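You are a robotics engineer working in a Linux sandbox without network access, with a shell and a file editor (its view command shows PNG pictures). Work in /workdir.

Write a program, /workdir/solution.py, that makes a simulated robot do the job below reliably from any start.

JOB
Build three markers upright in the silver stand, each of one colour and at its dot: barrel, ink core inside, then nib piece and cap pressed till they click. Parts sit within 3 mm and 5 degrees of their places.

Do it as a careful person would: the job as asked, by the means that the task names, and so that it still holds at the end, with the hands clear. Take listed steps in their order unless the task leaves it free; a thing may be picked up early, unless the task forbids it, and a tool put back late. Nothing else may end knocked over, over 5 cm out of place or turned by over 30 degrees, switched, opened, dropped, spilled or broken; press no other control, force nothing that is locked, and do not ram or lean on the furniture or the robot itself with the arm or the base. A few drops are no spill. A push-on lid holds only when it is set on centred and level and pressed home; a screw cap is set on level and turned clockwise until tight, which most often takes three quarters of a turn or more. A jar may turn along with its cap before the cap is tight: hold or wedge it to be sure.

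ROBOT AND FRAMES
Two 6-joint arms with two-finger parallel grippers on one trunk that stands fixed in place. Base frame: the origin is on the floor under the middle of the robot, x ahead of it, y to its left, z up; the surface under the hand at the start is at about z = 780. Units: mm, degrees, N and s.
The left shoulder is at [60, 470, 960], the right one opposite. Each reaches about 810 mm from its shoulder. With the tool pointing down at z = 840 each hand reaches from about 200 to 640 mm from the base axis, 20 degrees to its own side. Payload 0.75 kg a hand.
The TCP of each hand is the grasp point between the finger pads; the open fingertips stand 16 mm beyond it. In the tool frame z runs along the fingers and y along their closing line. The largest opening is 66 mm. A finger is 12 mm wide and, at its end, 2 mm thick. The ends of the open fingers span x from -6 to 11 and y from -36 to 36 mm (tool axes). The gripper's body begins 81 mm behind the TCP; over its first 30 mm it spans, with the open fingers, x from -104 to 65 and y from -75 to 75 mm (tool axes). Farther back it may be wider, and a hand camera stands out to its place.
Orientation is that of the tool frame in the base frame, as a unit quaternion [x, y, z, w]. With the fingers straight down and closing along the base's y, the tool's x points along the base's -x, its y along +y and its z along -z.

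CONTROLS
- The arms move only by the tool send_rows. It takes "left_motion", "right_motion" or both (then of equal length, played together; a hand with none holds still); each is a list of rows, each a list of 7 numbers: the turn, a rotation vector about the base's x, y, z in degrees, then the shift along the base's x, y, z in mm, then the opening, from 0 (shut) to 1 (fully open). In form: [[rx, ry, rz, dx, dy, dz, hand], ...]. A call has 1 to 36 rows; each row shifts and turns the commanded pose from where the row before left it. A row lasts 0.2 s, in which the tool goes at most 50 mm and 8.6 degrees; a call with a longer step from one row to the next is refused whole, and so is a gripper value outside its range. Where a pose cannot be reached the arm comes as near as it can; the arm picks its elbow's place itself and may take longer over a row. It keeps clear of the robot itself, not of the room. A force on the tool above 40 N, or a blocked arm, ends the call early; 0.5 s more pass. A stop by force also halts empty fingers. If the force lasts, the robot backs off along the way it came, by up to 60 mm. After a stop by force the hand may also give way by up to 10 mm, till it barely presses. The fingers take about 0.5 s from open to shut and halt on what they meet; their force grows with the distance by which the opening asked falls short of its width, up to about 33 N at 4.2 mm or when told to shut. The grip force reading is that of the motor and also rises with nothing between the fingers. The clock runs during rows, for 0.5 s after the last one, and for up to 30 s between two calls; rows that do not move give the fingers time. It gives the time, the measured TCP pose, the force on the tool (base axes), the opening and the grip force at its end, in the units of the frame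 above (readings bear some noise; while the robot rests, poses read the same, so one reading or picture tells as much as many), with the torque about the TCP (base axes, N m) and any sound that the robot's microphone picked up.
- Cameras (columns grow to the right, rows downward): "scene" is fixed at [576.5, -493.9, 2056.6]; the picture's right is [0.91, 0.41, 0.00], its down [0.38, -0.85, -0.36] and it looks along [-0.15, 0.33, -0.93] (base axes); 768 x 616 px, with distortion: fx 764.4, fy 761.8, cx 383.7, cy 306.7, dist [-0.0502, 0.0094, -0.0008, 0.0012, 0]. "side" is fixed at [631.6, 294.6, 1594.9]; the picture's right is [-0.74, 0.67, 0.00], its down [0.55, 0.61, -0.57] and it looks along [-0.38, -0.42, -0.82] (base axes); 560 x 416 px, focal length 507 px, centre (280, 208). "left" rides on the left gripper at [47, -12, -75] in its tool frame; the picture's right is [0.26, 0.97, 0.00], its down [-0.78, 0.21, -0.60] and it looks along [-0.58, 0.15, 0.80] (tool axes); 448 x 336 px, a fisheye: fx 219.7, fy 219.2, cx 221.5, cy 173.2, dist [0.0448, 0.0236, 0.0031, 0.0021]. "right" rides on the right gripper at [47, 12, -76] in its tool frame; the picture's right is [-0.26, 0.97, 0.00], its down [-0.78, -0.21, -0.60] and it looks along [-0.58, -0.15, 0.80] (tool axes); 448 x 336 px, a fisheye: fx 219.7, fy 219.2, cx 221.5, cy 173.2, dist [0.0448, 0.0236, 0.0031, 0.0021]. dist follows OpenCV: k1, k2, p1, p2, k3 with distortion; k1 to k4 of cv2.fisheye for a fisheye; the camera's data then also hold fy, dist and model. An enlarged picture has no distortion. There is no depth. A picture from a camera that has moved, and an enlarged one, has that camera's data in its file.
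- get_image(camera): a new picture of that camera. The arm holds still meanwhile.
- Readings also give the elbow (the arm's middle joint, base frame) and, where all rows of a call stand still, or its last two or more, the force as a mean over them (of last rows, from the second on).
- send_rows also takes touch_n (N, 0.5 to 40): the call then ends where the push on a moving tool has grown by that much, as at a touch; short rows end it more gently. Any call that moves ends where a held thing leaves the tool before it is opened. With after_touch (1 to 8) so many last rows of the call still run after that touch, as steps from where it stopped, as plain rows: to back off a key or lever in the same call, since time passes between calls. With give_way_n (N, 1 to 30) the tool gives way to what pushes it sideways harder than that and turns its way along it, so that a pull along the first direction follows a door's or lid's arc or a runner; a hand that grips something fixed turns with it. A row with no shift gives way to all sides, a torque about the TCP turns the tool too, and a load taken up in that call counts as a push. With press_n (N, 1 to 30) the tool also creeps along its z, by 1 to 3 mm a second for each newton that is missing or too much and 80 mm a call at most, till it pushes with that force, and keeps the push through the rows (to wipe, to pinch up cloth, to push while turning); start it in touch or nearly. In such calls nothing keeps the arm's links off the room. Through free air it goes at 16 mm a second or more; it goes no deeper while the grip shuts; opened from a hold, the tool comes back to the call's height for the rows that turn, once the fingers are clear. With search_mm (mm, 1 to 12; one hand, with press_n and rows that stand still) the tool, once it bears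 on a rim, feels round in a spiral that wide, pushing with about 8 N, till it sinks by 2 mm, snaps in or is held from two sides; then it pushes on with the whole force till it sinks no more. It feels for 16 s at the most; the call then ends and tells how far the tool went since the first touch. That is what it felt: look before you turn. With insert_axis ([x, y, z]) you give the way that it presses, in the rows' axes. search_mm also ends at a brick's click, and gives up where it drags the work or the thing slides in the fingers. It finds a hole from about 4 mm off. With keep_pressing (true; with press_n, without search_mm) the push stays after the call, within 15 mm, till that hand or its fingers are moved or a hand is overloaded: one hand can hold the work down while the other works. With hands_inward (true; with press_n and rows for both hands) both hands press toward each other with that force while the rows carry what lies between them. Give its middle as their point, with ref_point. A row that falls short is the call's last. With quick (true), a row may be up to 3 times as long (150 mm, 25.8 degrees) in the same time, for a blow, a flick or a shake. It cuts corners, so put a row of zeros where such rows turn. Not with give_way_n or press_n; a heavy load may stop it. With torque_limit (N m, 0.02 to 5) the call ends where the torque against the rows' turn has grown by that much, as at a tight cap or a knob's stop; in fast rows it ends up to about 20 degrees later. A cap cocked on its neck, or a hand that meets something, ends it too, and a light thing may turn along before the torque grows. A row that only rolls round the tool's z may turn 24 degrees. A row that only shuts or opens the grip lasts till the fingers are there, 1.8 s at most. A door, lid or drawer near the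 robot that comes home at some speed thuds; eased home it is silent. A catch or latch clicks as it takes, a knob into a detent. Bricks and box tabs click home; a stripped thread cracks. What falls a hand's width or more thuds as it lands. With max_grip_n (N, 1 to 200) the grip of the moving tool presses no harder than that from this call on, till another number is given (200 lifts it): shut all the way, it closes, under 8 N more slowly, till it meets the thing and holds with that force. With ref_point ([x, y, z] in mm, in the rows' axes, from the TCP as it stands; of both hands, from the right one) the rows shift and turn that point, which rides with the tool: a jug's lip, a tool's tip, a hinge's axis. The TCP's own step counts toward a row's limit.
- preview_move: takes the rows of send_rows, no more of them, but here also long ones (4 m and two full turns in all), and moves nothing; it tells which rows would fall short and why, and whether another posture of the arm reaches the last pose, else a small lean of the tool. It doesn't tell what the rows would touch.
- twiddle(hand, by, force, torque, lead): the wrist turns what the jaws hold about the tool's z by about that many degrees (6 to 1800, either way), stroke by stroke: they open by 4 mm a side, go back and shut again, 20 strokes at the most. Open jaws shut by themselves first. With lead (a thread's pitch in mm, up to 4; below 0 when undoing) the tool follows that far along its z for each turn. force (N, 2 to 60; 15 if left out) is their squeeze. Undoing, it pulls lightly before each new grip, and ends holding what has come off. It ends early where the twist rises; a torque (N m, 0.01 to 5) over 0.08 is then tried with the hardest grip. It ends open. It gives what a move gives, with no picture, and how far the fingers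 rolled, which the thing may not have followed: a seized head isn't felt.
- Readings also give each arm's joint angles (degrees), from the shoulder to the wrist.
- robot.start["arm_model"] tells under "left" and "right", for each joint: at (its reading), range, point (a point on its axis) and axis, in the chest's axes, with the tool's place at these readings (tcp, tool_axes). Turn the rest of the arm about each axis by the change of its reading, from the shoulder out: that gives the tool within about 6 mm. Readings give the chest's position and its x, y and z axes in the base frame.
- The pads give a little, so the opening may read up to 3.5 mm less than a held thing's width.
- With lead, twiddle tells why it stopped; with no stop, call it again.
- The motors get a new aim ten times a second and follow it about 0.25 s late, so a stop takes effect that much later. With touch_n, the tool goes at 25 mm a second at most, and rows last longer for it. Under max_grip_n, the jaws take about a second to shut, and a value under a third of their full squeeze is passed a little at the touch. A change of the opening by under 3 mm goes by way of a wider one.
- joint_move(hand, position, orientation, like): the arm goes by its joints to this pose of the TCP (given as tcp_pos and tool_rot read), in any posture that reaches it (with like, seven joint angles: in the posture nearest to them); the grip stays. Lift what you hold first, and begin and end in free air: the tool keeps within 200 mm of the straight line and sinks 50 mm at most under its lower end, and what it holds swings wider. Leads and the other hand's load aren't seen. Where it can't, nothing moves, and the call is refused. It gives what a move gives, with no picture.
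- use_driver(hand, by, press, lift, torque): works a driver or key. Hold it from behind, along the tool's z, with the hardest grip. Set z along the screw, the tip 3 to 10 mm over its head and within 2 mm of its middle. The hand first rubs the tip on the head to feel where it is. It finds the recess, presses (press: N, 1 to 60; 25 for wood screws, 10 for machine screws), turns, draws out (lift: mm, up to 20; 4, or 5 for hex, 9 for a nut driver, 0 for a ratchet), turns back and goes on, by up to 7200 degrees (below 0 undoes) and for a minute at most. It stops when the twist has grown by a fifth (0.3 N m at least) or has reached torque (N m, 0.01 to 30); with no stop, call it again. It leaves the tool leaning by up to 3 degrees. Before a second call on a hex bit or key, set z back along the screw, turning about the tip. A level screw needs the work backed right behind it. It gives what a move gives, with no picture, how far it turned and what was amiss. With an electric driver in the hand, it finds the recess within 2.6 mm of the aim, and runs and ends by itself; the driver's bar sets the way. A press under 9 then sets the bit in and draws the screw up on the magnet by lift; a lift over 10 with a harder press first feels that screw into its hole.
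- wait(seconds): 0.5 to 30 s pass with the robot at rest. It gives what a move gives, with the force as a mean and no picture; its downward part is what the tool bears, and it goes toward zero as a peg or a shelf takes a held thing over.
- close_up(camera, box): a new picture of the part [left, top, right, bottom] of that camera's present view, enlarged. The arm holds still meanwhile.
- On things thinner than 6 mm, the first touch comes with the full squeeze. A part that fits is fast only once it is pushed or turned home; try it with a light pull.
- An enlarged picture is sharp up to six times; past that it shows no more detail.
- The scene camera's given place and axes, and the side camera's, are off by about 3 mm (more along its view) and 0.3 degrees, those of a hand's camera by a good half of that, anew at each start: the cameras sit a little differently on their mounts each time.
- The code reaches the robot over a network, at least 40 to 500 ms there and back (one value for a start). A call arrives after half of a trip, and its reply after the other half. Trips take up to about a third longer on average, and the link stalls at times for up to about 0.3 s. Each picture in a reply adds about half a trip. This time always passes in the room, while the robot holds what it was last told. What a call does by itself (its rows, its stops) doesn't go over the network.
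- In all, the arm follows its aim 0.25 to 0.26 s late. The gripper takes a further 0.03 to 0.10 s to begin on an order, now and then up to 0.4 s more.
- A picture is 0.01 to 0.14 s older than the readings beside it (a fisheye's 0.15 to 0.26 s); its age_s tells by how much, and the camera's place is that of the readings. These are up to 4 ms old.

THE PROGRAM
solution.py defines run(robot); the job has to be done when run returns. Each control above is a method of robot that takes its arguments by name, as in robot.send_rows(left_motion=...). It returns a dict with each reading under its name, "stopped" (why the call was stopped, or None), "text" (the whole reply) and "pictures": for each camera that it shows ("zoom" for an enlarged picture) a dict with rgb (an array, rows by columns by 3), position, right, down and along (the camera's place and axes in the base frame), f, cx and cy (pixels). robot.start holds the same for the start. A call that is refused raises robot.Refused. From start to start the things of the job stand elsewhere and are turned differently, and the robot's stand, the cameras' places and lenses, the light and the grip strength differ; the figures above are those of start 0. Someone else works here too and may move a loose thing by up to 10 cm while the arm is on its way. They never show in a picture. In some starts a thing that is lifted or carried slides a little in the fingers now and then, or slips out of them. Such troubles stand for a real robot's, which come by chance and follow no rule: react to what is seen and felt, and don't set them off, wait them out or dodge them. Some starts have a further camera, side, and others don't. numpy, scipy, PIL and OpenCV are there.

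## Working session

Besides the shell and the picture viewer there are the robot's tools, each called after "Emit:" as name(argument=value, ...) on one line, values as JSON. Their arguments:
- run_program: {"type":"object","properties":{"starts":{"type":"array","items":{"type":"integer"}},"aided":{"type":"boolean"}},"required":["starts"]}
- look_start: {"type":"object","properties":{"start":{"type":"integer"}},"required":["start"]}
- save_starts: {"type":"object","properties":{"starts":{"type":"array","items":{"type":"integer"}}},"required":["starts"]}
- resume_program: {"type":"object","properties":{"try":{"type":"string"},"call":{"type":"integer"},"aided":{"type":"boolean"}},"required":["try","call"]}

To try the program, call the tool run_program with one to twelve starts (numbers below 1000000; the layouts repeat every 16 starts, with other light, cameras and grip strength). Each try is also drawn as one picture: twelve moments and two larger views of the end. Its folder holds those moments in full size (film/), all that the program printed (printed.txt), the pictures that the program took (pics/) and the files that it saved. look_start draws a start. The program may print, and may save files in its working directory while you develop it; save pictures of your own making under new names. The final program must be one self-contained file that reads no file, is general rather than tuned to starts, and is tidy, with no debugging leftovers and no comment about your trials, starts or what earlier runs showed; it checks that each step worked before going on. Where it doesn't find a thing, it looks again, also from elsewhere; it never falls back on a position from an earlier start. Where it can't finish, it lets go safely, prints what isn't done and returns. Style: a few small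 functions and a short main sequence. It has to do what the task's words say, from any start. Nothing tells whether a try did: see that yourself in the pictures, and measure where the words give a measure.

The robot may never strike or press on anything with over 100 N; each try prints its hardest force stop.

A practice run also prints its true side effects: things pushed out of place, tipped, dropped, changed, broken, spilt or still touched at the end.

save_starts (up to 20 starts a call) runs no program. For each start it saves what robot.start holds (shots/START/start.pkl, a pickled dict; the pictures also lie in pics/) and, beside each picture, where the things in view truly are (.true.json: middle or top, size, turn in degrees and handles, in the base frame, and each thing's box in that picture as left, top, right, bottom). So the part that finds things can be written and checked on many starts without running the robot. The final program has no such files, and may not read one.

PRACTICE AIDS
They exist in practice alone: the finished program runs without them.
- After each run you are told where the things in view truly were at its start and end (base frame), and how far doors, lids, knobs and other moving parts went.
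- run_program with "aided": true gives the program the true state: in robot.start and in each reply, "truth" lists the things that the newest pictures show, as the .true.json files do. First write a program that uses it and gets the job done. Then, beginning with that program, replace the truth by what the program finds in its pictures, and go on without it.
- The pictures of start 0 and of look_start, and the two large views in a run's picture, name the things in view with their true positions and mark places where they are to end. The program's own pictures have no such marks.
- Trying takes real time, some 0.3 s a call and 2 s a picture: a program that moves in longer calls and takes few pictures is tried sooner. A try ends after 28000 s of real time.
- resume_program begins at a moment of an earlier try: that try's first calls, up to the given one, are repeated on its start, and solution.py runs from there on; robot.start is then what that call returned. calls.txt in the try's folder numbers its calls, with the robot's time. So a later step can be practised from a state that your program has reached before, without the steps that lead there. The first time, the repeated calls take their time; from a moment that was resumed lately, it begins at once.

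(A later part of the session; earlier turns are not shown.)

Emit:
run_program(starts=[500016,612003,720011,832012,144015,288004,336007,912009])

```text
start 500016: the program ran to its end; ended at 897 s after 357 calls; force stops 0; side effects: none; picture: runs/050_start500016/film.png
truly, at the start (base frame, mm): red marker barrel middle [505.0, 20.0, 841.0], turned -90.0 degrees; red ink core middle [505.0, -372.0, 830.0], turned -90.0 degrees; purple marker barrel middle [505.0, 72.0, 841.0], turned -90.0 degrees; purple ink core middle [505.0, -268.0, 830.0], turned -90.0 degrees; blue marker barrel middle [505.0, -32.0, 841.0], turned -90.0 degrees; blue ink core middle [505.0, -320.0, 830.0], turned -90.0 degrees; red nib piece middle [428.0, 149.0, 786.0], turned -151.0 degrees; red marker cap middle [397.0, -227.0, 808.0], turned -134.0 degrees; purple nib piece middle [387.0, -55.0, 809.0], turned -56.0 degrees; purple marker cap middle [371.0, -313.0, 808.0], turned 104.0 degrees; blue nib piece middle [393.0, -6.0, 809.0], turned 152.0 degrees; blue marker cap middle [416.0, -443.0, 798.0], turned 62.0 degrees; marker stand middle [465.0, -150.0, 808.0], turned -90.0 degrees; marker parts board middle [450.0, -150.0, 796.0], turned -90.0 degrees; dark green fine tip cap middle [659.0, 72.0, 787.0], turned 54.0 degrees; dark green marker middle [721.0, 28.0, 787.0], turned -126.0 degrees
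truly, at the end (base frame, mm): red marker barrel middle [473.0, -95.0, 847.0], turned -130.0 degrees; red ink core middle [473.0, -95.0, 848.0], turned -56.0 degrees; purple marker barrel middle [473.0, -150.0, 847.0], turned -153.0 degrees; purple ink core middle [473.0, -150.0, 848.0], turned -70.0 degrees; blue marker barrel middle [473.0, -205.0, 847.0], turned -72.0 degrees; blue ink core middle [473.0, -205.0, 848.0], turned -79.0 degrees; red nib piece middle [473.0, -95.0, 907.0], turned -7.0 degrees; red marker cap middle [473.0, -95.0, 919.0], turned -164.0 degrees; purple nib piece middle [473.0, -150.0, 907.0], turned -66.0 degrees; purple marker cap middle [473.0, -150.0, 919.0], turned 114.0 degrees; blue nib piece middle [473.0, -205.0, 907.0], turned 120.0 degrees; blue marker cap middle [473.0, -205.0, 919.0], turned 82.0 degrees
truly, parts that move: spray button slides from 0 (shut) to 6 (open) mm: -0 at the start, -0 to -0 on the way, -0 at the end

start 612003: the program ran to its end; ended at 941 s after 365 calls; force stops 0; side effects: none; picture: runs/050_start612003/film.png
truly, at the start (base frame, mm): red marker barrel middle [505.0, 170.0, 841.0], turned -90.0 degrees; red ink core middle [505.0, -222.0, 830.0], turned -90.0 degrees; purple marker barrel middle [505.0, 222.0, 841.0], turned -90.0 degrees; purple ink core middle [505.0, -118.0, 830.0], turned -90.0 degrees; blue marker barrel middle [505.0, 118.0, 841.0], turned -90.0 degrees; blue ink core middle [505.0, -170.0, 830.0], turned -90.0 degrees; red nib piece middle [435.0, 306.0, 786.0], turned 23.0 degrees; red marker cap middle [328.0, -133.0, 798.0], turned 1.0 degrees; purple nib piece middle [364.0, 109.0, 809.0], turned -105.0 degrees; purple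 marker cap middle [332.0, -179.0, 787.0], turned 91.0 degrees; blue nib piece middle [445.0, 196.0, 809.0], turned -68.0 degrees; blue marker cap middle [320.0, -202.0, 798.0], turned 91.0 degrees; marker stand middle [465.0, 0.0, 808.0], turned -90.0 degrees; marker parts board middle [450.0, 0.0, 796.0], turned -90.0 degrees
truly, at the end (base frame, mm): red marker barrel middle [473.0, 55.0, 847.0], turned -118.0 degrees; red ink core middle [473.0, 54.0, 848.0], turned -123.0 degrees; purple marker barrel middle [473.0, 0.0, 847.0], turned -101.0 degrees; purple ink core middle [473.0, 0.0, 848.0], turned -110.0 degrees; blue marker barrel middle [473.0, -55.0, 847.0], turned -120.0 degrees; blue ink core middle [472.0, -55.0, 848.0], turned -79.0 degrees; red nib piece middle [473.0, 55.0, 907.0], turned 125.0 degrees; red marker cap middle [473.0, 55.0, 919.0], turned 19.0 degrees; purple nib piece middle [473.0, 0.0, 907.0], turned -76.0 degrees; purple marker cap middle [473.0, 0.0, 919.0], turned 1.0 degrees; blue nib piece middle [473.0, -55.0, 907.0], turned -158.0 degrees; blue marker cap middle [473.0, -55.0, 919.0], turned 31.0 degrees; stamp cleaner spray middle [630.0, 575.0, 830.0], turned -90.0 degrees

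start 720011: the program ran to its end; ended at 898 s after 380 calls; force stops 0; side effects: none; picture: runs/050_start720011/film.png
truly, at the start (base frame, mm): red marker barrel middle [455.0, 20.0, 841.0], turned -90.0 degrees; red ink core middle [455.0, -372.0, 830.0], turned -90.0 degrees; purple marker barrel middle [455.0, 72.0, 841.0], turned -90.0 degrees; purple ink core middle [455.0, -268.0, 830.0], turned -90.0 degrees; blue marker barrel middle [455.0, -32.0, 841.0], turned -90.0 degrees; blue ink core middle [455.0, -320.0, 830.0], turned -90.0 degrees; red nib piece middle [302.0, 75.0, 809.0], turned -53.0 degrees; red marker cap middle [316.0, -226.0, 808.0], turned 148.0 degrees; purple nib piece middle [307.0, -121.0, 809.0], turned 82.0 degrees; purple marker cap middle [282.0, -296.0, 787.0], turned -90.0 degrees; blue nib piece middle [321.0, 41.0, 809.0], turned -147.0 degrees; blue marker cap middle [366.0, -420.0, 787.0], turned -5.0 degrees; marker stand middle [415.0, -150.0, 808.0], turned -90.0 degrees; marker parts board middle [400.0, -150.0, 796.0], turned -90.0 degrees; dark green fine tip cap middle [609.0, 72.0, 787.0], turned 54.0 degrees; white card panel middle [598.0, -445.0, 780.0]
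truly, at the end (base frame, mm): red marker barrel middle [423.0, -95.0, 847.0], turned -124.0 degrees; red ink core middle [423.0, -96.0, 848.0], turned -46.0 degrees; purple marker barrel middle [423.0, -150.0, 847.0], turned -143.0 degrees; purple ink core middle [423.0, -150.0, 848.0], turned -84.0 degrees; blue marker barrel middle [423.0, -205.0, 847.0], turned -112.0 degrees; blue ink core middle [423.0, -205.0, 848.0], turned -73.0 degrees; red nib piece middle [423.0, -95.0, 907.0], turned -73.0 degrees; red marker cap middle [423.0, -95.0, 919.0], turned 160.0 degrees; purple nib piece middle [423.0, -150.0, 907.0], turned 72.0 degrees; purple marker cap middle [423.0, -150.0, 919.0], turned 74.0 degrees; blue nib piece middle [423.0, -205.0, 907.0], turned -175.0 degrees; blue marker cap middle [423.0, -205.0, 919.0], turned 93.0 degrees; green card strip middle [590.0, -560.0, 780.0]; dotted embossing plate middle [575.0, -725.0, 783.0], turned -88.0 degrees
truly, parts that move: spray button slides from 0 (shut) to 6 (open) mm: -0 at the start, -0 to -0 on the way, -0 at the end

start 832012: the program ran to its end; ended at 881 s after 387 calls; force stops 0; side effects: none; picture: runs/050_start832012/film.png
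truly, at the start (base frame, mm): red marker barrel middle [555.0, 120.0, 841.0], turned -90.0 degrees; red ink core middle [555.0, -272.0, 830.0], turned -90.0 degrees; purple marker barrel middle [555.0, 172.0, 841.0], turned -90.0 degrees; purple ink core middle [555.0, -168.0, 830.0], turned -90.0 degrees; blue marker barrel middle [555.0, 68.0, 841.0], turned -90.0 degrees; blue ink core middle [555.0, -220.0, 830.0], turned -90.0 degrees; red nib piece middle [487.0, 198.0, 809.0], turned 107.0 degrees; red marker cap middle [421.0, -101.0, 808.0], turned -116.0 degrees; purple nib piece middle [452.0, -23.0, 809.0], turned -173.0 degrees; purple marker cap middle [372.0, -189.0, 798.0], turned 136.0 degrees; blue nib piece middle [392.0, 84.0, 798.0], turned 81.0 degrees; blue marker cap middle [387.0, -308.0, 787.0], turned -56.0 degrees; marker stand middle [515.0, -50.0, 808.0], turned -90.0 degrees; marker parts board middle [500.0, -50.0, 796.0], turned -90.0 degrees; dark green fine tip cap middle [709.0, 172.0, 787.0], turned 54.0 degrees
truly, at the end (base frame, mm): red marker barrel middle [523.0, 5.0, 847.0], turned -118.0 degrees; red ink core middle [523.0, 5.0, 848.0], turned -103.0 degrees; purple marker barrel middle [523.0, -50.0, 847.0], turned -141.0 degrees; purple ink core middle [522.0, -50.0, 848.0], turned -92.0 degrees; blue marker barrel middle [523.0, -105.0, 847.0], turned -120.0 degrees; blue ink core middle [522.0, -106.0, 848.0], turned -78.0 degrees; red nib piece middle [523.0, 5.0, 907.0], turned 45.0 degrees; red marker cap middle [523.0, 5.0, 919.0], turned -106.0 degrees; purple nib piece middle [523.0, -50.0, 907.0], turned -153.0 degrees; purple marker cap middle [523.0, -50.0, 919.0], turned 75.0 degrees; blue nib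 piece middle [523.0, -105.0, 907.0], turned 61.0 degrees; blue marker cap middle [523.0, -105.0, 919.0], turned 50.0 degrees; spray button middle [680.0, 525.0, 892.0], slid to -0.0 (shut 0.0, open 6.0)
truly, parts that move: spray button slides from 0 (shut) to 6 (open) mm: -0 at the start, -0 to -0 on the way, -0 at the end

start 144015: the program ran to its end; ended at 866 s after 373 calls; force stops 0; side effects: none; picture: runs/050_start144015/film.png
truly, at the start (base frame, mm): red marker barrel middle [505.0, 70.0, 841.0], turned -90.0 degrees; red ink core middle [505.0, -322.0, 830.0], turned -90.0 degrees; purple marker barrel middle [505.0, 122.0, 841.0], turned -90.0 degrees; purple ink core middle [505.0, -218.0, 830.0], turned -90.0 degrees; blue marker barrel middle [505.0, 18.0, 841.0], turned -90.0 degrees; blue ink core middle [505.0, -270.0, 830.0], turned -90.0 degrees; red nib piece middle [417.0, 161.0, 790.0], turned 58.0 degrees; red marker cap middle [381.0, -175.0, 808.0], turned -32.0 degrees; purple nib piece middle [434.0, 52.0, 809.0], turned 38.0 degrees; purple marker cap middle [328.0, -267.0, 798.0], turned -97.0 degrees; blue nib piece middle [393.0, 92.0, 809.0], turned 93.0 degrees; blue marker cap middle [391.0, -383.0, 798.0], turned -166.0 degrees; marker stand middle [465.0, -100.0, 808.0], turned -90.0 degrees; marker parts board middle [450.0, -100.0, 796.0], turned -90.0 degrees; dark green fine tip cap middle [659.0, 122.0, 787.0], turned 54.0 degrees
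truly, at the end (base frame, mm): red marker barrel middle [473.0, -45.0, 847.0], turned -127.0 degrees; red ink core middle [473.0, -45.0, 848.0], turned -13.0 degrees; purple marker barrel middle [473.0, -100.0, 847.0], turned -9.0 degrees; purple ink core middle [473.0, -100.0, 848.0], turned -80.0 degrees; blue marker barrel middle [473.0, -155.0, 847.0], turned -148.0 degrees; blue ink core middle [472.0, -155.0, 848.0], turned -72.0 degrees; red nib piece middle [473.0, -45.0, 907.0], turned 82.0 degrees; red marker cap middle [473.0, -45.0, 919.0], turned 32.0 degrees; purple nib piece middle [473.0, -100.0, 907.0], turned 28.0 degrees; purple marker cap middle [473.0, -100.0, 919.0], turned -27.0 degrees; blue nib piece middle [473.0, -155.0, 907.0], turned 43.0 degrees; blue marker cap middle [473.0, -155.0, 919.0], turned -105.0 degrees; spray button middle [630.0, 475.0, 892.0], slid to -0.0 (shut 0.0, open 6.0); gift box lid middle [625.0, 640.0, 816.0], turned -84.0 degrees; stamp cleaner spray middle [630.0, 475.0, 830.0], turned -90.0 degrees; gift box middle [625.0, 640.0, 800.0], turned -84.0 degrees
truly, parts that move: spray button slides from 0 (shut) to 6 (open) mm: -0 at the start, -0 to -0 on the way, -0 at the end

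start 288004: the program ran to its end; ended at 837 s after 360 calls; force stops 0; side effects: none; picture: runs/050_start288004/film.png
truly, at the start (base frame, mm): red marker barrel middle [505.0, 120.0, 841.0], turned -90.0 degrees; red ink core middle [505.0, -272.0, 830.0], turned -90.0 degrees; purple marker barrel middle [505.0, 172.0, 841.0], turned -90.0 degrees; purple ink core middle [505.0, -168.0, 830.0], turned -90.0 degrees; blue marker barrel middle [505.0, 68.0, 841.0], turned -90.0 degrees; blue ink core middle [505.0, -220.0, 830.0], turned -90.0 degrees; red nib piece middle [364.0, 195.0, 809.0], turned -16.0 degrees; red marker cap middle [388.0, -114.0, 808.0], turned 32.0 degrees; purple nib piece middle [356.0, -8.0, 809.0], turned -166.0 degrees; purple marker cap middle [428.0, -193.0, 808.0], turned -51.0 degrees; blue nib piece middle [434.0, 112.0, 809.0], turned -122.0 degrees; blue marker cap middle [404.0, -330.0, 798.0], turned -131.0 degrees; marker stand middle [465.0, -50.0, 808.0], turned -90.0 degrees; gift box lid middle [625.0, 690.0, 816.0], turned -84.0 degrees; marker parts board middle [450.0, -50.0, 796.0], turned -90.0 degrees; spray button middle [630.0, 525.0, 892.0], slid to -0.0 (shut 0.0, open 6.0)
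truly, at the end (base frame, mm): red marker barrel middle [473.0, 5.0, 847.0], turned -119.0 degrees; red ink core middle [473.0, 6.0, 848.0], turned -104.0 degrees; purple marker barrel middle [473.0, -50.0, 847.0], turned -135.0 degrees; purple ink core middle [473.0, -50.0, 848.0], turned -73.0 degrees; blue marker barrel middle [473.0, -105.0, 847.0], turned -25.0 degrees; blue ink core middle [473.0, -105.0, 848.0], turned -81.0 degrees; red nib piece middle [473.0, 5.0, 907.0], turned -77.0 degrees; red marker cap middle [473.0, 5.0, 919.0], turned -12.0 degrees; purple nib piece middle [473.0, -50.0, 907.0], turned 174.0 degrees; purple marker cap middle [473.0, -50.0, 919.0], turned -86.0 degrees; blue nib piece middle [473.0, -105.0, 907.0], turned -84.0 degrees; blue marker cap middle [473.0, -105.0, 919.0], turned -163.0 degrees; spray button middle [630.0, 525.0, 892.0], slid to -0.0 (shut 0.0, open 6.0); gift box lid middle [625.0, 690.0, 816.0], turned -84.0 degrees; stamp cleaner spray middle [630.0, 525.0, 830.0], turned -90.0 degrees
truly, parts that move: spray button slides from 0 (shut) to 6 (open) mm: -0 at the start, -0 to -0 on the way, -0 at the end

start 336007: the program ran to its end; ended at 885 s after 362 calls; force stops 0; side effects: none; picture: runs/050_start336007/film.png
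truly, at the start (base frame, mm): red marker barrel middle [455.0, 220.0, 841.0], turned -90.0 degrees; red ink core middle [455.0, -172.0, 830.0], turned -90.0 degrees; purple marker barrel middle [455.0, 272.0, 841.0], turned -90.0 degrees; purple ink core middle [455.0, -68.0, 830.0], turned -90.0 degrees; blue marker barrel middle [455.0, 168.0, 841.0], turned -90.0 degrees; blue ink core middle [455.0, -120.0, 830.0], turned -90.0 degrees; red nib piece middle [279.0, 254.0, 798.0], turned 50.0 degrees; red marker cap middle [338.0, -64.0, 808.0], turned 7.0 degrees; purple nib piece middle [337.0, 87.0, 809.0], turned -116.0 degrees; purple marker cap middle [275.0, -89.0, 798.0], turned 52.0 degrees; blue nib piece middle [367.0, 199.0, 809.0], turned 61.0 degrees; blue marker cap middle [274.0, -231.0, 798.0], turned -159.0 degrees; marker stand middle [415.0, 50.0, 808.0], turned -90.0 degrees; marker parts board middle [400.0, 50.0, 796.0], turned -90.0 degrees; light green marker middle [626.0, -46.0, 790.0], turned 157.0 degrees; dark green fine tip cap middle [609.0, 272.0, 787.0], turned 54.0 degrees
truly, at the end (base frame, mm): red marker barrel middle [423.0, 105.0, 847.0], turned -109.0 degrees; red ink core middle [423.0, 104.0, 848.0], turned -3.0 degrees; purple marker barrel middle [423.0, 50.0, 847.0], turned -107.0 degrees; purple ink core middle [423.0, 50.0, 848.0], turned -50.0 degrees; blue marker barrel middle [423.0, -5.0, 847.0], turned -111.0 degrees; blue ink core middle [423.0, -4.0, 848.0], turned -80.0 degrees; red nib piece middle [423.0, 105.0, 907.0], turned 50.0 degrees; red marker cap middle [423.0, 105.0, 919.0], turned 18.0 degrees; purple nib piece middle [423.0, 50.0, 907.0], turned -117.0 degrees; purple marker cap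 middle [423.0, 50.0, 919.0], turned 72.0 degrees; blue nib piece middle [423.0, -5.0, 907.0], turned 100.0 degrees; blue marker cap middle [423.0, -5.0, 919.0], turned -103.0 degrees; dotted embossing plate middle [575.0, -525.0, 783.0], turned -88.0 degrees; stamp scrubber middle [575.0, 490.0, 786.0], turned -88.0 degrees
truly, parts that move: spray button slides from 0 (shut) to 6 (open) mm: -0 at the start, -0 to -0 on the way, -0 at the end

start 912009: the program ran to its end; ended at 859 s after 354 calls; force stops 0; side effects: none; picture: runs/050_start912009/film.png
truly, at the start (base frame, mm): red marker barrel middle [405.0, 170.0, 841.0], turned -90.0 degrees; red ink core middle [405.0, -222.0, 830.0], turned -90.0 degrees; purple marker barrel middle [405.0, 222.0, 841.0], turned -90.0 degrees; purple ink core middle [405.0, -118.0, 830.0], turned -90.0 degrees; blue marker barrel middle [405.0, 118.0, 841.0], turned -90.0 degrees; blue ink core middle [405.0, -170.0, 830.0], turned -90.0 degrees; red nib piece middle [329.0, 235.0, 809.0], turned -21.0 degrees; red marker cap middle [275.0, -117.0, 808.0], turned -131.0 degrees; purple nib piece middle [327.0, 141.0, 809.0], turned -22.0 degrees; purple marker cap middle [341.0, -140.0, 808.0], turned -57.0 degrees; blue nib piece middle [347.0, 179.0, 809.0], turned 144.0 degrees; blue marker cap middle [242.0, -266.0, 798.0], turned 104.0 degrees; marker stand middle [365.0, 0.0, 808.0], turned -90.0 degrees; marker parts board middle [350.0, 0.0, 796.0], turned -90.0 degrees; dark green fine tip cap middle [559.0, 222.0, 787.0], turned 54.0 degrees; light green marker middle [576.0, -96.0, 790.0], turned 157.0 degrees
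truly, at the end (base frame, mm): red marker barrel middle [373.0, 55.0, 847.0], turned -99.0 degrees; red ink core middle [373.0, 55.0, 848.0], turned -122.0 degrees; purple marker barrel middle [373.0, 0.0, 847.0], turned -121.0 degrees; purple ink core middle [373.0, 0.0, 848.0], turned -88.0 degrees; blue marker barrel middle [373.0, -55.0, 847.0], turned -117.0 degrees; blue ink core middle [373.0, -55.0, 848.0], turned -76.0 degrees; red nib piece middle [373.0, 55.0, 907.0], turned -69.0 degrees; red marker cap middle [373.0, 55.0, 919.0], turned -112.0 degrees; purple nib piece middle [373.0, 0.0, 907.0], turned 5.0 degrees; purple marker cap middle [373.0, 0.0, 919.0], turned -78.0 degrees; blue nib piece middle [373.0, -55.0, 907.0], turned 75.0 degrees; blue marker cap middle [373.0, -55.0, 919.0], turned 43.0 degrees; spray button middle [530.0, 575.0, 892.0], slid to -0.0 (shut 0.0, open 6.0); stamp cleaner spray middle [530.0, 575.0, 830.0], turned -90.0 degrees; gift box lid middle [525.0, 740.0, 816.0], turned -84.0 degrees; dotted embossing plate middle [525.0, -575.0, 783.0], turned -88.0 degrees
truly, parts that move: spray button slides from 0 (shut) to 6 (open) mm: -0 at the start, -0 to -0 on the way, -0 at the end
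```

```bash
cd /workdir && cp -r src old/src_050 && cp solution.py old/final_050.py && for d in runs/050_*; do echo "== $d"; cat $d/printed.txt; done
```

```text
== runs/050_start144015
== runs/050_start288004
== runs/050_start336007
== runs/050_start500016
== runs/050_start612003
== runs/050_start720011
== runs/050_start832012
== runs/050_start912009
```

View /workdir/runs/050_start612003/film.png

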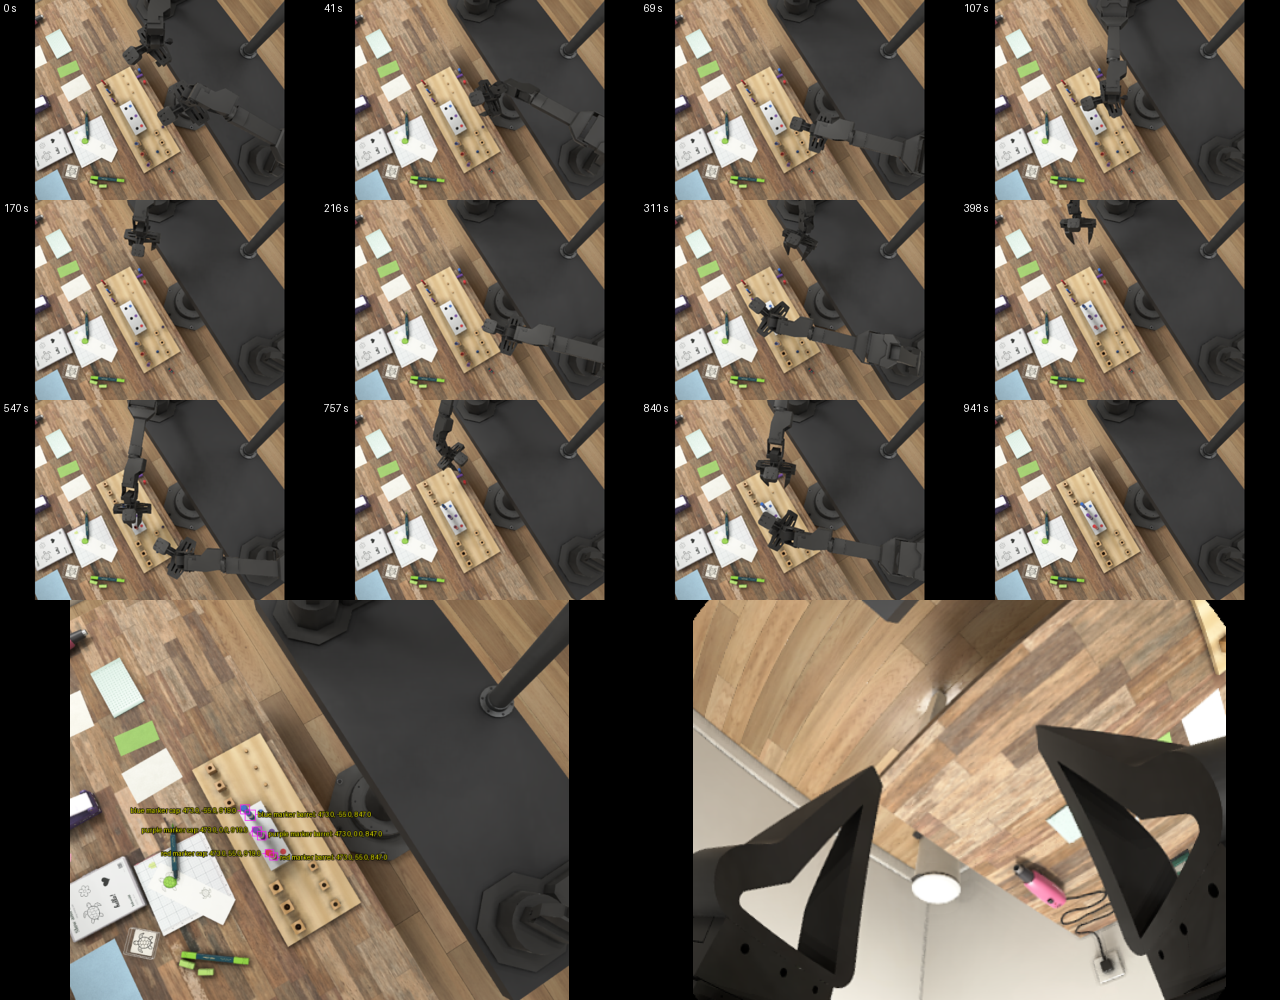

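Emit:
run_program(starts=[48001,96002,176005,224006,400008,560010,640013,880014])

```text
start 48001: the program ran to its end; ended at 1039 s after 403 calls; force stops 0; side effects: none; picture: runs/051_start48001/film.png
truly, at the start (base frame, mm): red marker barrel middle [505.0, 20.0, 841.0], turned -90.0 degrees; red ink core middle [505.0, -372.0, 830.0], turned -90.0 degrees; purple marker barrel middle [505.0, 72.0, 841.0], turned -90.0 degrees; purple ink core middle [505.0, -268.0, 830.0], turned -90.0 degrees; blue marker barrel middle [505.0, -32.0, 841.0], turned -90.0 degrees; blue ink core middle [505.0, -320.0, 830.0], turned -90.0 degrees; red nib piece middle [364.0, 36.0, 809.0], turned 110.0 degrees; red marker cap middle [338.0, -257.0, 798.0], turned -112.0 degrees; purple nib piece middle [339.0, -21.0, 798.0], turned 135.0 degrees; purple marker cap middle [343.0, -290.0, 798.0], turned -20.0 degrees; blue nib piece middle [405.0, 20.0, 812.0], turned -90.0 degrees; blue marker cap middle [444.0, -394.0, 808.0], turned -3.0 degrees; marker stand middle [465.0, -150.0, 808.0], turned -90.0 degrees; marker parts board middle [450.0, -150.0, 796.0], turned -90.0 degrees; white card panel middle [648.0, -445.0, 780.0]; light green marker middle [676.0, -246.0, 790.0], turned 157.0 degrees
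truly, at the end (base frame, mm): red marker barrel middle [473.0, -95.0, 847.0], turned -133.0 degrees; red ink core middle [473.0, -95.0, 848.0], turned -57.0 degrees; purple marker barrel middle [473.0, -150.0, 847.0], turned -155.0 degrees; purple ink core middle [472.0, -150.0, 848.0], turned -71.0 degrees; blue marker barrel middle [473.0, -205.0, 847.0], turned -143.0 degrees; blue ink core middle [472.0, -205.0, 848.0], turned -77.0 degrees; red nib piece middle [473.0, -95.0, 907.0], turned 94.0 degrees; red marker cap middle [473.0, -95.0, 919.0], turned -79.0 degrees; purple nib piece middle [473.0, -150.0, 907.0], turned 144.0 degrees; purple marker cap middle [473.0, -150.0, 919.0], turned -50.0 degrees; blue nib piece middle [473.0, -205.0, 907.0], turned -113.0 degrees; blue marker cap middle [473.0, -205.0, 919.0], turned 18.0 degrees

start 96002: the program ran to its end; ended at 981 s after 422 calls; force stops 0; side effects: none; picture: runs/051_start96002/film.png
truly, at the start (base frame, mm): red marker barrel middle [455.0, 70.0, 841.0], turned -90.0 degrees; red ink core middle [455.0, -322.0, 830.0], turned -90.0 degrees; purple marker barrel middle [455.0, 122.0, 841.0], turned -90.0 degrees; purple ink core middle [455.0, -218.0, 830.0], turned -90.0 degrees; blue marker barrel middle [455.0, 18.0, 841.0], turned -90.0 degrees; blue ink core middle [455.0, -270.0, 830.0], turned -90.0 degrees; red nib piece middle [317.0, 96.0, 809.0], turned 65.0 degrees; red marker cap middle [325.0, -214.0, 808.0], turned -105.0 degrees; purple nib piece middle [293.0, 39.0, 798.0], turned 17.0 degrees; purple marker cap middle [358.0, -287.0, 808.0], turned -170.0 degrees; blue nib piece middle [355.0, 70.0, 812.0], turned -90.0 degrees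; blue marker cap middle [319.0, -414.0, 798.0], turned 36.0 degrees; marker stand middle [415.0, -100.0, 808.0], turned -90.0 degrees; marker parts board middle [400.0, -100.0, 796.0], turned -90.0 degrees; dark green fine tip cap middle [609.0, 122.0, 787.0], turned 54.0 degrees; turtle card strip middle [642.0, -75.0, 784.0]
truly, at the end (base frame, mm): red marker barrel middle [423.0, -45.0, 847.0], turned -117.0 degrees; red ink core middle [423.0, -45.0, 848.0], turned -62.0 degrees; purple marker barrel middle [423.0, -100.0, 847.0], turned -139.0 degrees; purple ink core middle [423.0, -100.0, 848.0], turned -75.0 degrees; blue marker barrel middle [423.0, -155.0, 847.0], turned -61.0 degrees; blue ink core middle [424.0, -155.0, 848.0], turned -68.0 degrees; red nib piece middle [423.0, -45.0, 907.0], turned 44.0 degrees; red marker cap middle [423.0, -45.0, 919.0], turned -156.0 degrees; purple nib piece middle [423.0, -100.0, 907.0], turned 38.0 degrees; purple marker cap middle [423.0, -100.0, 919.0], turned 160.0 degrees; blue nib piece middle [423.0, -155.0, 907.0], turned -109.0 degrees; blue marker cap middle [423.0, -155.0, 919.0], turned 66.0 degrees; spray button middle [580.0, 475.0, 892.0], slid to -0.0 (shut 0.0, open 6.0); gift box lid middle [575.0, 640.0, 816.0], turned -84.0 degrees; stamp cleaner spray middle [580.0, 475.0, 830.0], turned -90.0 degrees; gift box middle [575.0, 640.0, 800.0], turned -84.0 degrees
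truly, parts that move: spray button slides from 0 (shut) to 6 (open) mm: -0 at the start, -0 to -0 on the way, -0 at the end

start 176005: the program ran to its end; ended at 832 s after 361 calls; force stops 0; side effects: none; picture: runs/051_start176005/film.png
truly, at the start (base frame, mm): red marker barrel middle [455.0, 170.0, 841.0], turned -90.0 degrees; red ink core middle [455.0, -222.0, 830.0], turned -90.0 degrees; purple marker barrel middle [455.0, 222.0, 841.0], turned -90.0 degrees; purple ink core middle [455.0, -118.0, 830.0], turned -90.0 degrees; blue marker barrel middle [455.0, 118.0, 841.0], turned -90.0 degrees; blue ink core middle [455.0, -170.0, 830.0], turned -90.0 degrees; red nib piece middle [291.0, 283.0, 798.0], turned -52.0 degrees; red marker cap middle [278.0, -94.0, 798.0], turned 149.0 degrees; purple nib piece middle [305.0, 126.0, 809.0], turned 77.0 degrees; purple marker cap middle [395.0, -190.0, 808.0], turned -163.0 degrees; blue nib piece middle [268.0, 152.0, 798.0], turned -128.0 degrees; blue marker cap middle [283.0, -262.0, 798.0], turned 13.0 degrees; marker stand middle [415.0, 0.0, 808.0], turned -90.0 degrees; marker parts board middle [400.0, 0.0, 796.0], turned -90.0 degrees; dark green fine tip cap middle [609.0, 222.0, 787.0], turned 54.0 degrees; dark green marker middle [672.0, 178.0, 787.0], turned -126.0 degrees
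truly, at the end (base frame, mm): red marker barrel middle [423.0, 55.0, 847.0], turned -120.0 degrees; red ink core middle [423.0, 55.0, 848.0], turned -90.0 degrees; purple marker barrel middle [422.0, 0.0, 847.0], turned -123.0 degrees; purple ink core middle [423.0, 0.0, 848.0], turned -100.0 degrees; blue marker barrel middle [423.0, -55.0, 847.0], turned -140.0 degrees; blue ink core middle [423.0, -55.0, 848.0], turned -78.0 degrees; red nib piece middle [423.0, 55.0, 907.0], turned -133.0 degrees; red marker cap middle [423.0, 55.0, 919.0], turned 167.0 degrees; purple nib piece middle [423.0, 0.0, 907.0], turned 57.0 degrees; purple marker cap middle [423.0, 0.0, 919.0], turned 159.0 degrees; blue nib piece middle [423.0, -55.0, 907.0], turned -148.0 degrees; blue marker cap middle [423.0, -55.0, 919.0], turned -35.0 degrees; spray button middle [580.0, 575.0, 892.0], slid to -0.0 (shut 0.0, open 6.0); stamp cleaner spray middle [580.0, 575.0, 830.0], turned -90.0 degrees; gift box lid middle [575.0, 740.0, 816.0], turned -84.0 degrees; dotted embossing plate middle [575.0, -575.0, 783.0], turned -88.0 degrees
truly, parts that move: spray button slides from 0 (shut) to 6 (open) mm: -0 at the start, -0 to -0 on the way, -0 at the end

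start 224006: the program ran to its end; ended at 873 s after 371 calls; force stops 0; side effects: none; picture: runs/051_start224006/film.png
truly, at the start (base frame, mm): red marker barrel middle [455.0, 120.0, 841.0], turned -90.0 degrees; red ink core middle [455.0, -272.0, 830.0], turned -90.0 degrees; purple marker barrel middle [455.0, 172.0, 841.0], turned -90.0 degrees; purple ink core middle [455.0, -168.0, 830.0], turned -90.0 degrees; blue marker barrel middle [455.0, 68.0, 841.0], turned -90.0 degrees; blue ink core middle [455.0, -220.0, 830.0], turned -90.0 degrees; red nib piece middle [325.0, 191.0, 809.0], turned -70.0 degrees; red marker cap middle [285.0, -95.0, 798.0], turned -159.0 degrees; purple nib piece middle [341.0, 90.0, 809.0], turned -56.0 degrees; purple marker cap middle [360.0, -198.0, 808.0], turned 143.0 degrees; blue nib piece middle [279.0, 156.0, 798.0], turned 20.0 degrees; blue marker cap middle [335.0, -256.0, 808.0], turned -36.0 degrees; marker stand middle [415.0, -50.0, 808.0], turned -90.0 degrees; marker parts board middle [400.0, -50.0, 796.0], turned -90.0 degrees; dark green fine tip cap middle [609.0, 172.0, 787.0], turned 54.0 degrees
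truly, at the end (base frame, mm): red marker barrel middle [423.0, 5.0, 847.0], turned -82.0 degrees; red ink core middle [423.0, 4.0, 848.0], turned -101.0 degrees; purple marker barrel middle [423.0, -50.0, 847.0], turned -94.0 degrees; purple ink core middle [423.0, -50.0, 848.0], turned -78.0 degrees; blue marker barrel middle [423.0, -105.0, 847.0], turned -62.0 degrees; blue ink core middle [422.0, -104.0, 848.0], turned -79.0 degrees; red nib piece middle [423.0, 5.0, 907.0], turned -20.0 degrees; red marker cap middle [423.0, 5.0, 919.0], turned -159.0 degrees; purple nib piece middle [423.0, -50.0, 907.0], turned -85.0 degrees; purple marker cap middle [423.0, -50.0, 919.0], turned 114.0 degrees; blue nib piece middle [423.0, -105.0, 907.0], turned 41.0 degrees; blue marker cap middle [423.0, -105.0, 919.0], turned 5.0 degrees; spray button middle [580.0, 525.0, 892.0], slid to -0.0 (shut 0.0, open 6.0); stamp cleaner spray middle [580.0, 525.0, 830.0], turned -90.0 degrees; gift box lid middle [575.0, 690.0, 816.0], turned -84.0 degrees; gift box middle [575.0, 690.0, 800.0], turned -84.0 degrees
truly, parts that move: spray button slides from 0 (shut) to 6 (open) mm: -0 at the start, -0 to -0 on the way, -0 at the end

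start 400008: the program ran to its end; ended at 961 s after 385 calls; force stops 0; side effects: none; picture: runs/051_start400008/film.png
truly, at the start (base frame, mm): red marker barrel middle [555.0, 220.0, 841.0], turned -90.0 degrees; red ink core middle [555.0, -172.0, 830.0], turned -90.0 degrees; purple marker barrel middle [555.0, 272.0, 841.0], turned -90.0 degrees; purple ink core middle [555.0, -68.0, 830.0], turned -90.0 degrees; blue marker barrel middle [555.0, 168.0, 841.0], turned -90.0 degrees; blue ink core middle [555.0, -120.0, 830.0], turned -90.0 degrees; red nib piece middle [373.0, 236.0, 798.0], turned 166.0 degrees; red marker cap middle [408.0, -3.0, 808.0], turned 79.0 degrees; purple nib piece middle [464.0, 121.0, 809.0], turned 158.0 degrees; purple marker cap middle [385.0, -141.0, 798.0], turned -102.0 degrees; blue nib piece middle [416.0, 190.0, 809.0], turned -155.0 degrees; blue marker cap middle [446.0, -181.0, 808.0], turned -143.0 degrees; marker stand middle [515.0, 50.0, 808.0], turned -90.0 degrees; marker parts board middle [500.0, 50.0, 796.0], turned -90.0 degrees
truly, at the end (base frame, mm): red marker barrel middle [523.0, 105.0, 847.0], turned -105.0 degrees; red ink core middle [524.0, 105.0, 848.0], turned -5.0 degrees; purple marker barrel middle [523.0, 50.0, 847.0], turned -118.0 degrees; purple ink core middle [524.0, 50.0, 848.0], turned -32.0 degrees; blue marker barrel middle [523.0, -5.0, 847.0], turned -45.0 degrees; blue ink core middle [522.0, -5.0, 848.0], turned -65.0 degrees; red nib piece middle [523.0, 105.0, 907.0], turned 108.0 degrees; red marker cap middle [523.0, 105.0, 919.0], turned 90.0 degrees; purple nib piece middle [523.0, 50.0, 907.0], turned 119.0 degrees; purple marker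 cap middle [523.0, 50.0, 919.0], turned -87.0 degrees; blue nib piece middle [523.0, -5.0, 907.0], turned 116.0 degrees; blue marker cap middle [523.0, -5.0, 919.0], turned 178.0 degrees; spray button middle [680.0, 625.0, 892.0], slid to -0.0 (shut 0.0, open 6.0)
truly, parts that move: spray button slides from 0 (shut) to 6 (open) mm: -0 at the start, -0 to -0 on the way, -0 at the end

start 560010: the program ran to its end; ended at 866 s after 363 calls; force stops 0; side effects: none; picture: runs/051_start560010/film.png
truly, at the start (base frame, mm): red marker barrel middle [405.0, 120.0, 841.0], turned -90.0 degrees; red ink core middle [405.0, -272.0, 830.0], turned -90.0 degrees; purple marker barrel middle [405.0, 172.0, 841.0], turned -90.0 degrees; purple ink core middle [405.0, -168.0, 830.0], turned -90.0 degrees; blue marker barrel middle [405.0, 68.0, 841.0], turned -90.0 degrees; blue ink core middle [405.0, -220.0, 830.0], turned -90.0 degrees; red nib piece middle [251.0, 144.0, 809.0], turned 28.0 degrees; red marker cap middle [240.0, -174.0, 798.0], turned 5.0 degrees; purple nib piece middle [348.0, 69.0, 809.0], turned -144.0 degrees; purple marker cap middle [304.0, -192.0, 808.0], turned 165.0 degrees; blue nib piece middle [218.0, 123.0, 798.0], turned 170.0 degrees; blue marker cap middle [333.0, -315.0, 798.0], turned 167.0 degrees; marker stand middle [365.0, -50.0, 808.0], turned -90.0 degrees; marker parts board middle [350.0, -50.0, 796.0], turned -90.0 degrees; dark green fine tip cap middle [559.0, 172.0, 787.0], turned 54.0 degrees; dark green marker middle [621.0, 128.0, 787.0], turned -126.0 degrees
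truly, at the end (base frame, mm): red marker barrel middle [373.0, 5.0, 847.0], turned -88.0 degrees; red ink core middle [373.0, 5.0, 848.0], turned -23.0 degrees; purple marker barrel middle [373.0, -50.0, 847.0], turned -129.0 degrees; purple ink core middle [373.0, -50.0, 848.0], turned -75.0 degrees; blue marker barrel middle [373.0, -105.0, 847.0], turned -128.0 degrees; blue ink core middle [373.0, -105.0, 848.0], turned -70.0 degrees; red nib piece middle [373.0, 5.0, 907.0], turned -14.0 degrees; red marker cap middle [373.0, 5.0, 919.0], turned 56.0 degrees; purple nib piece middle [373.0, -50.0, 907.0], turned 167.0 degrees; purple marker cap middle [373.0, -50.0, 919.0], turned 134.0 degrees; blue nib piece middle [373.0, -105.0, 907.0], turned 90.0 degrees; blue marker cap middle [373.0, -105.0, 919.0], turned -169.0 degrees; spray button middle [530.0, 525.0, 892.0], slid to -0.0 (shut 0.0, open 6.0); stamp cleaner spray middle [530.0, 525.0, 830.0], turned -90.0 degrees; gift box lid middle [525.0, 690.0, 816.0], turned -84.0 degrees; dotted embossing plate middle [525.0, -625.0, 783.0], turned -88.0 degrees
truly, parts that move: spray button slides from 0 (shut) to 6 (open) mm: -0 at the start, -0 to -0 on the way, -0 at the end

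start 640013: the program ran to its end; ended at 1107 s after 471 calls; force stops 0; side effects: none; picture: runs/051_start640013/film.png
truly, at the start (base frame, mm): red marker barrel middle [455.0, 20.0, 841.0], turned -90.0 degrees; red ink core middle [455.0, -372.0, 830.0], turned -90.0 degrees; purple marker barrel middle [455.0, 72.0, 841.0], turned -90.0 degrees; purple ink core middle [455.0, -268.0, 830.0], turned -90.0 degrees; blue marker barrel middle [455.0, -32.0, 841.0], turned -90.0 degrees; blue ink core middle [455.0, -320.0, 830.0], turned -90.0 degrees; red nib piece middle [271.0, 67.0, 798.0], turned -156.0 degrees; red marker cap middle [320.0, -171.0, 808.0], turned -123.0 degrees; purple nib piece middle [311.0, -116.0, 809.0], turned -140.0 degrees; purple marker cap middle [330.0, -322.0, 808.0], turned -113.0 degrees; blue nib piece middle [280.0, 37.0, 798.0], turned 72.0 degrees; blue marker cap middle [268.0, -384.0, 798.0], turned 32.0 degrees; marker stand middle [415.0, -150.0, 808.0], turned -90.0 degrees; marker parts board middle [400.0, -150.0, 796.0], turned -90.0 degrees; dark green fine tip cap middle [609.0, 72.0, 787.0], turned 54.0 degrees; white card panel middle [598.0, -445.0, 780.0]
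truly, at the end (base frame, mm): red marker barrel middle [423.0, -95.0, 847.0], turned -125.0 degrees; red ink core middle [423.0, -95.0, 848.0], turned -65.0 degrees; purple marker barrel middle [423.0, -150.0, 847.0], turned -140.0 degrees; purple ink core middle [423.0, -150.0, 848.0], turned -74.0 degrees; blue marker barrel middle [423.0, -205.0, 847.0], turned -111.0 degrees; blue ink core middle [423.0, -205.0, 848.0], turned -81.0 degrees; red nib piece middle [423.0, -95.0, 907.0], turned 174.0 degrees; red marker cap middle [423.0, -95.0, 919.0], turned -127.0 degrees; purple nib piece middle [423.0, -150.0, 907.0], turned -150.0 degrees; purple marker cap middle [423.0, -150.0, 919.0], turned -104.0 degrees; blue nib piece middle [423.0, -205.0, 907.0], turned 42.0 degrees; blue marker cap middle [423.0, -205.0, 919.0], turned 41.0 degrees; spray button middle [580.0, 425.0, 892.0], slid to -0.0 (shut 0.0, open 6.0); gift box lid middle [575.0, 590.0, 816.0], turned -84.0 degrees; gift box middle [575.0, 590.0, 800.0], turned -84.0 degrees; stamp cleaner spray middle [580.0, 425.0, 830.0], turned -90.0 degrees
truly, parts that move: spray button slides from 0 (shut) to 6 (open) mm: -0 at the start, -0 to -0 on the way, -0 at the end
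Trying again: the red barrel does not go in.

start 880014: the program ran to its end; ended at 903 s after 382 calls; force stops 0; side effects: none; picture: runs/051_start880014/film.png
truly, at the start (base frame, mm): red marker barrel middle [505.0, 170.0, 841.0], turned -90.0 degrees; red ink core middle [505.0, -222.0, 830.0], turned -90.0 degrees; purple marker barrel middle [505.0, 222.0, 841.0], turned -90.0 degrees; purple ink core middle [505.0, -118.0, 830.0], turned -90.0 degrees; blue marker barrel middle [505.0, 118.0, 841.0], turned -90.0 degrees; blue ink core middle [505.0, -170.0, 830.0], turned -90.0 degrees; red nib piece middle [375.0, 273.0, 798.0], turned 95.0 degrees; red marker cap middle [401.0, -57.0, 808.0], turned -42.0 degrees; purple nib piece middle [412.0, 63.0, 809.0], turned 11.0 degrees; purple marker cap middle [341.0, -139.0, 798.0], turned 33.0 degrees; blue nib piece middle [446.0, 160.0, 809.0], turned -58.0 degrees; blue marker cap middle [432.0, -205.0, 808.0], turned -148.0 degrees; marker stand middle [465.0, 0.0, 808.0], turned -90.0 degrees; marker parts board middle [450.0, 0.0, 796.0], turned -90.0 degrees; dark green fine tip cap middle [659.0, 222.0, 787.0], turned 54.0 degrees; dark green marker middle [722.0, 178.0, 787.0], turned -126.0 degrees
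truly, at the end (base frame, mm): red marker barrel middle [473.0, 55.0, 847.0], turned -118.0 degrees; red ink core middle [472.0, 55.0, 848.0], turned -111.0 degrees; purple marker barrel middle [473.0, 0.0, 847.0], turned -63.0 degrees; purple ink core middle [473.0, 0.0, 848.0], turned -114.0 degrees; blue marker barrel middle [473.0, -55.0, 847.0], turned -37.0 degrees; blue ink core middle [473.0, -55.0, 848.0], turned -55.0 degrees; red nib piece middle [473.0, 55.0, 907.0], turned 136.0 degrees; red marker cap middle [473.0, 55.0, 919.0], turned -52.0 degrees; purple nib piece middle [473.0, 0.0, 907.0], turned 24.0 degrees; purple marker cap middle [473.0, 0.0, 919.0], turned 98.0 degrees; blue nib piece middle [473.0, -55.0, 907.0], turned 45.0 degrees; blue marker cap middle [473.0, -55.0, 919.0], turned -101.0 degrees; spray button middle [630.0, 575.0, 892.0], slid to -0.0 (shut 0.0, open 6.0); stamp cleaner spray middle [630.0, 575.0, 830.0], turned -90.0 degrees
truly, parts that move: spray button slides from 0 (shut) to 6 (open) mm: -0 at the start, -0 to -0 on the way, -0 at the end
```

```bash
cd /workdir; for d in runs/051_*; do echo "== $d: $(cat $d/printed.txt)"; done; ls runs/051_start640013; ls runs/051_start640013/pics | wc -l; ls runs/051_start640013/film; sed -n 1,260p runs/051_start640013/calls.txt | cut -c1-90 | awk '{printf "%s | ", $0; if (NR%3==0) print ""}' | sed -n 25,90p
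```

```text
== runs/051_start176005: 
== runs/051_start224006: 
== runs/051_start400008: 
== runs/051_start48001: 
== runs/051_start560010: 
== runs/051_start640013: Trying again: the red barrel does not go in.
== runs/051_start880014: 
== runs/051_start96002: 
calls.txt
film
film.png
pics
printed.txt
solution.py
306
00_0s.png
01_37s.png
02_77s.png
03_127s.png
04_188s.png
05_268s.png
06_378s.png
07_522s.png
08_721s.png
09_845s.png
10_990s.png
11_1107s.png
73 184.4 s send_rows | 74 184.6 s close_up | 75 184.8 s close_up | 
76 188.4 s send_rows | 77 188.5 s close_up | 78 188.8 s close_up | 
79 193.8 s send_rows | 80 193.9 s close_up | 81 194.2 s close_up | 
82 198.0 s send_rows | 83 198.2 s close_up | 84 198.4 s close_up | 
85 205.8 s send_rows | 86 212.1 s send_rows | 87 212.2 s close_up | 
88 214.2 s send_rows | 89 217.3 s send_rows | 90 219.4 s send_rows | 
91 220.9 s send_rows | 92 223.6 s send_rows | 93 230.3 s send_rows | 
94 236.3 s send_rows | 95 236.5 s close_up | 96 236.7 s close_up | 
97 239.5 s send_rows | 98 241.6 s send_rows | 99 243.7 s send_rows | 
100 246.1 s send_rows | 101 248.2 s send_rows | 102 252.9 s send_rows | 
103 253.0 s close_up | 104 253.3 s close_up | 105 256.4 s send_rows | 
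106 258.4 s send_rows | 107 261.1 s send_rows | 108 263.2 s send_rows | 
109 267.9 s send_rows | 110 268.1 s close_up | 111 268.3 s close_up | 
112 271.2 s send_rows | 113 273.3 s send_rows | 114 275.8 s send_rows | 
115 275.9 s close_up | 116 276.2 s close_up | 117 279.0 s send_rows | 
118 280.5 s send_rows | 119 283.4 s send_rows | 120 283.5 s close_up | 
121 290.3 s send_rows | 122 294.8 s send_rows | 123 294.9 s close_up | 
124 297.0 s send_rows | 125 299.9 s send_rows | 126 302.2 s send_rows | 
127 304.2 s send_rows | 128 305.7 s send_rows | 129 308.4 s send_rows | 
130 315.5 s send_rows | 131 321.3 s send_rows | 132 321.5 s close_up | 
133 321.8 s close_up | 134 324.5 s send_rows | 135 326.6 s send_rows | 
136 328.7 s send_rows | 137 330.8 s send_rows | 138 333.3 s send_rows | 
139 335.3 s send_rows | 140 340.4 s send_rows | 141 340.6 s close_up | 
142 340.8 s close_up | 143 343.7 s send_rows | 144 345.8 s send_rows | 
145 348.3 s send_rows | 146 350.3 s send_rows | 147 355.4 s send_rows | 
148 355.6 s close_up | 149 355.8 s close_up | 150 358.6 s send_rows | 
151 360.6 s send_rows | 152 363.1 s send_rows | 153 365.4 s send_rows | 
154 370.5 s send_rows | 155 370.6 s close_up | 156 370.9 s close_up | 
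157 373.7 s send_rows | 158 375.8 s send_rows | 159 378.1 s send_rows | 
160 380.3 s send_rows | 161 385.3 s send_rows | 162 385.5 s close_up | 
163 385.7 s close_up | 164 388.7 s send_rows | 165 391.1 s send_rows | 
166 393.2 s send_rows | 167 398.3 s send_rows | 168 398.4 s close_up | 
169 398.7 s close_up | 170 401.5 s send_rows | 171 403.5 s send_rows | 
172 405.6 s send_rows | 173 408.3 s send_rows | 174 410.3 s send_rows | 
175 415.2 s send_rows | 176 415.4 s close_up | 177 415.6 s close_up | 
178 418.5 s send_rows | 179 420.6 s send_rows | 180 422.6 s send_rows | 
181 424.7 s send_rows | 182 426.8 s send_rows | 183 429.3 s send_rows | 
184 431.3 s send_rows | 185 436.4 s send_rows | 186 436.5 s close_up | 
187 436.8 s close_up | 188 439.9 s send_rows | 189 442.0 s send_rows | 
190 444.5 s send_rows | 191 446.6 s send_rows | 192 447.5 s joint_move | 
193 453.7 s send_rows | 194 460.0 s send_rows | 195 462.9 s send_rows | 
196 464.6 s send_rows | 197 466.0 s send_rows | 198 467.5 s send_rows | 
199 470.7 s send_rows | 200 477.9 s send_rows | 201 478.3 s close_up | 
202 478.7 s close_up | 203 479.2 s close_up | 204 479.6 s close_up | 
205 480.1 s close_up | 206 480.5 s close_up | 207 488.9 s send_rows | 
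208 489.1 s close_up | 209 489.3 s close_up | 210 493.8 s send_rows | 
211 493.9 s close_up | 212 495.9 s send_rows | 213 498.8 s send_rows | 
214 500.9 s send_rows | 215 503.0 s send_rows | 216 505.1 s send_rows | 
217 506.6 s send_rows | 218 509.3 s send_rows | 219 515.4 s send_rows | 
220 522.1 s send_rows | 221 522.3 s close_up | 222 522.5 s close_up | 
223 525.3 s send_rows | 224 527.3 s send_rows | 225 529.6 s send_rows | 
226 529.8 s close_up | 227 530.0 s close_up | 228 532.9 s send_rows | 
229 534.5 s send_rows | 230 537.4 s send_rows | 231 537.6 s close_up | 
232 544.3 s send_rows | 233 547.8 s send_rows | 234 547.9 s close_up | 
235 549.9 s send_rows | 236 552.8 s send_rows | 237 554.8 s send_rows | 
238 556.3 s send_rows | 239 557.7 s send_rows | 240 560.4 s send_rows | 
241 567.5 s send_rows | 242 567.7 s close_up | 243 571.8 s send_rows | 
244 579.9 s send_rows | 245 580.8 s send_rows | 246 581.0 s close_up | 
247 581.2 s close_up | 248 584.1 s send_rows | 249 586.1 s send_rows | 
250 588.6 s send_rows | 251 588.8 s close_up | 252 589.0 s close_up | 
253 591.9 s send_rows | 254 593.4 s send_rows | 255 596.5 s send_rows | 
256 596.6 s close_up | 257 604.8 s send_rows | 258 606.1 s send_rows | 
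259 611.6 s send_rows | 260 611.7 s close_up | 
```

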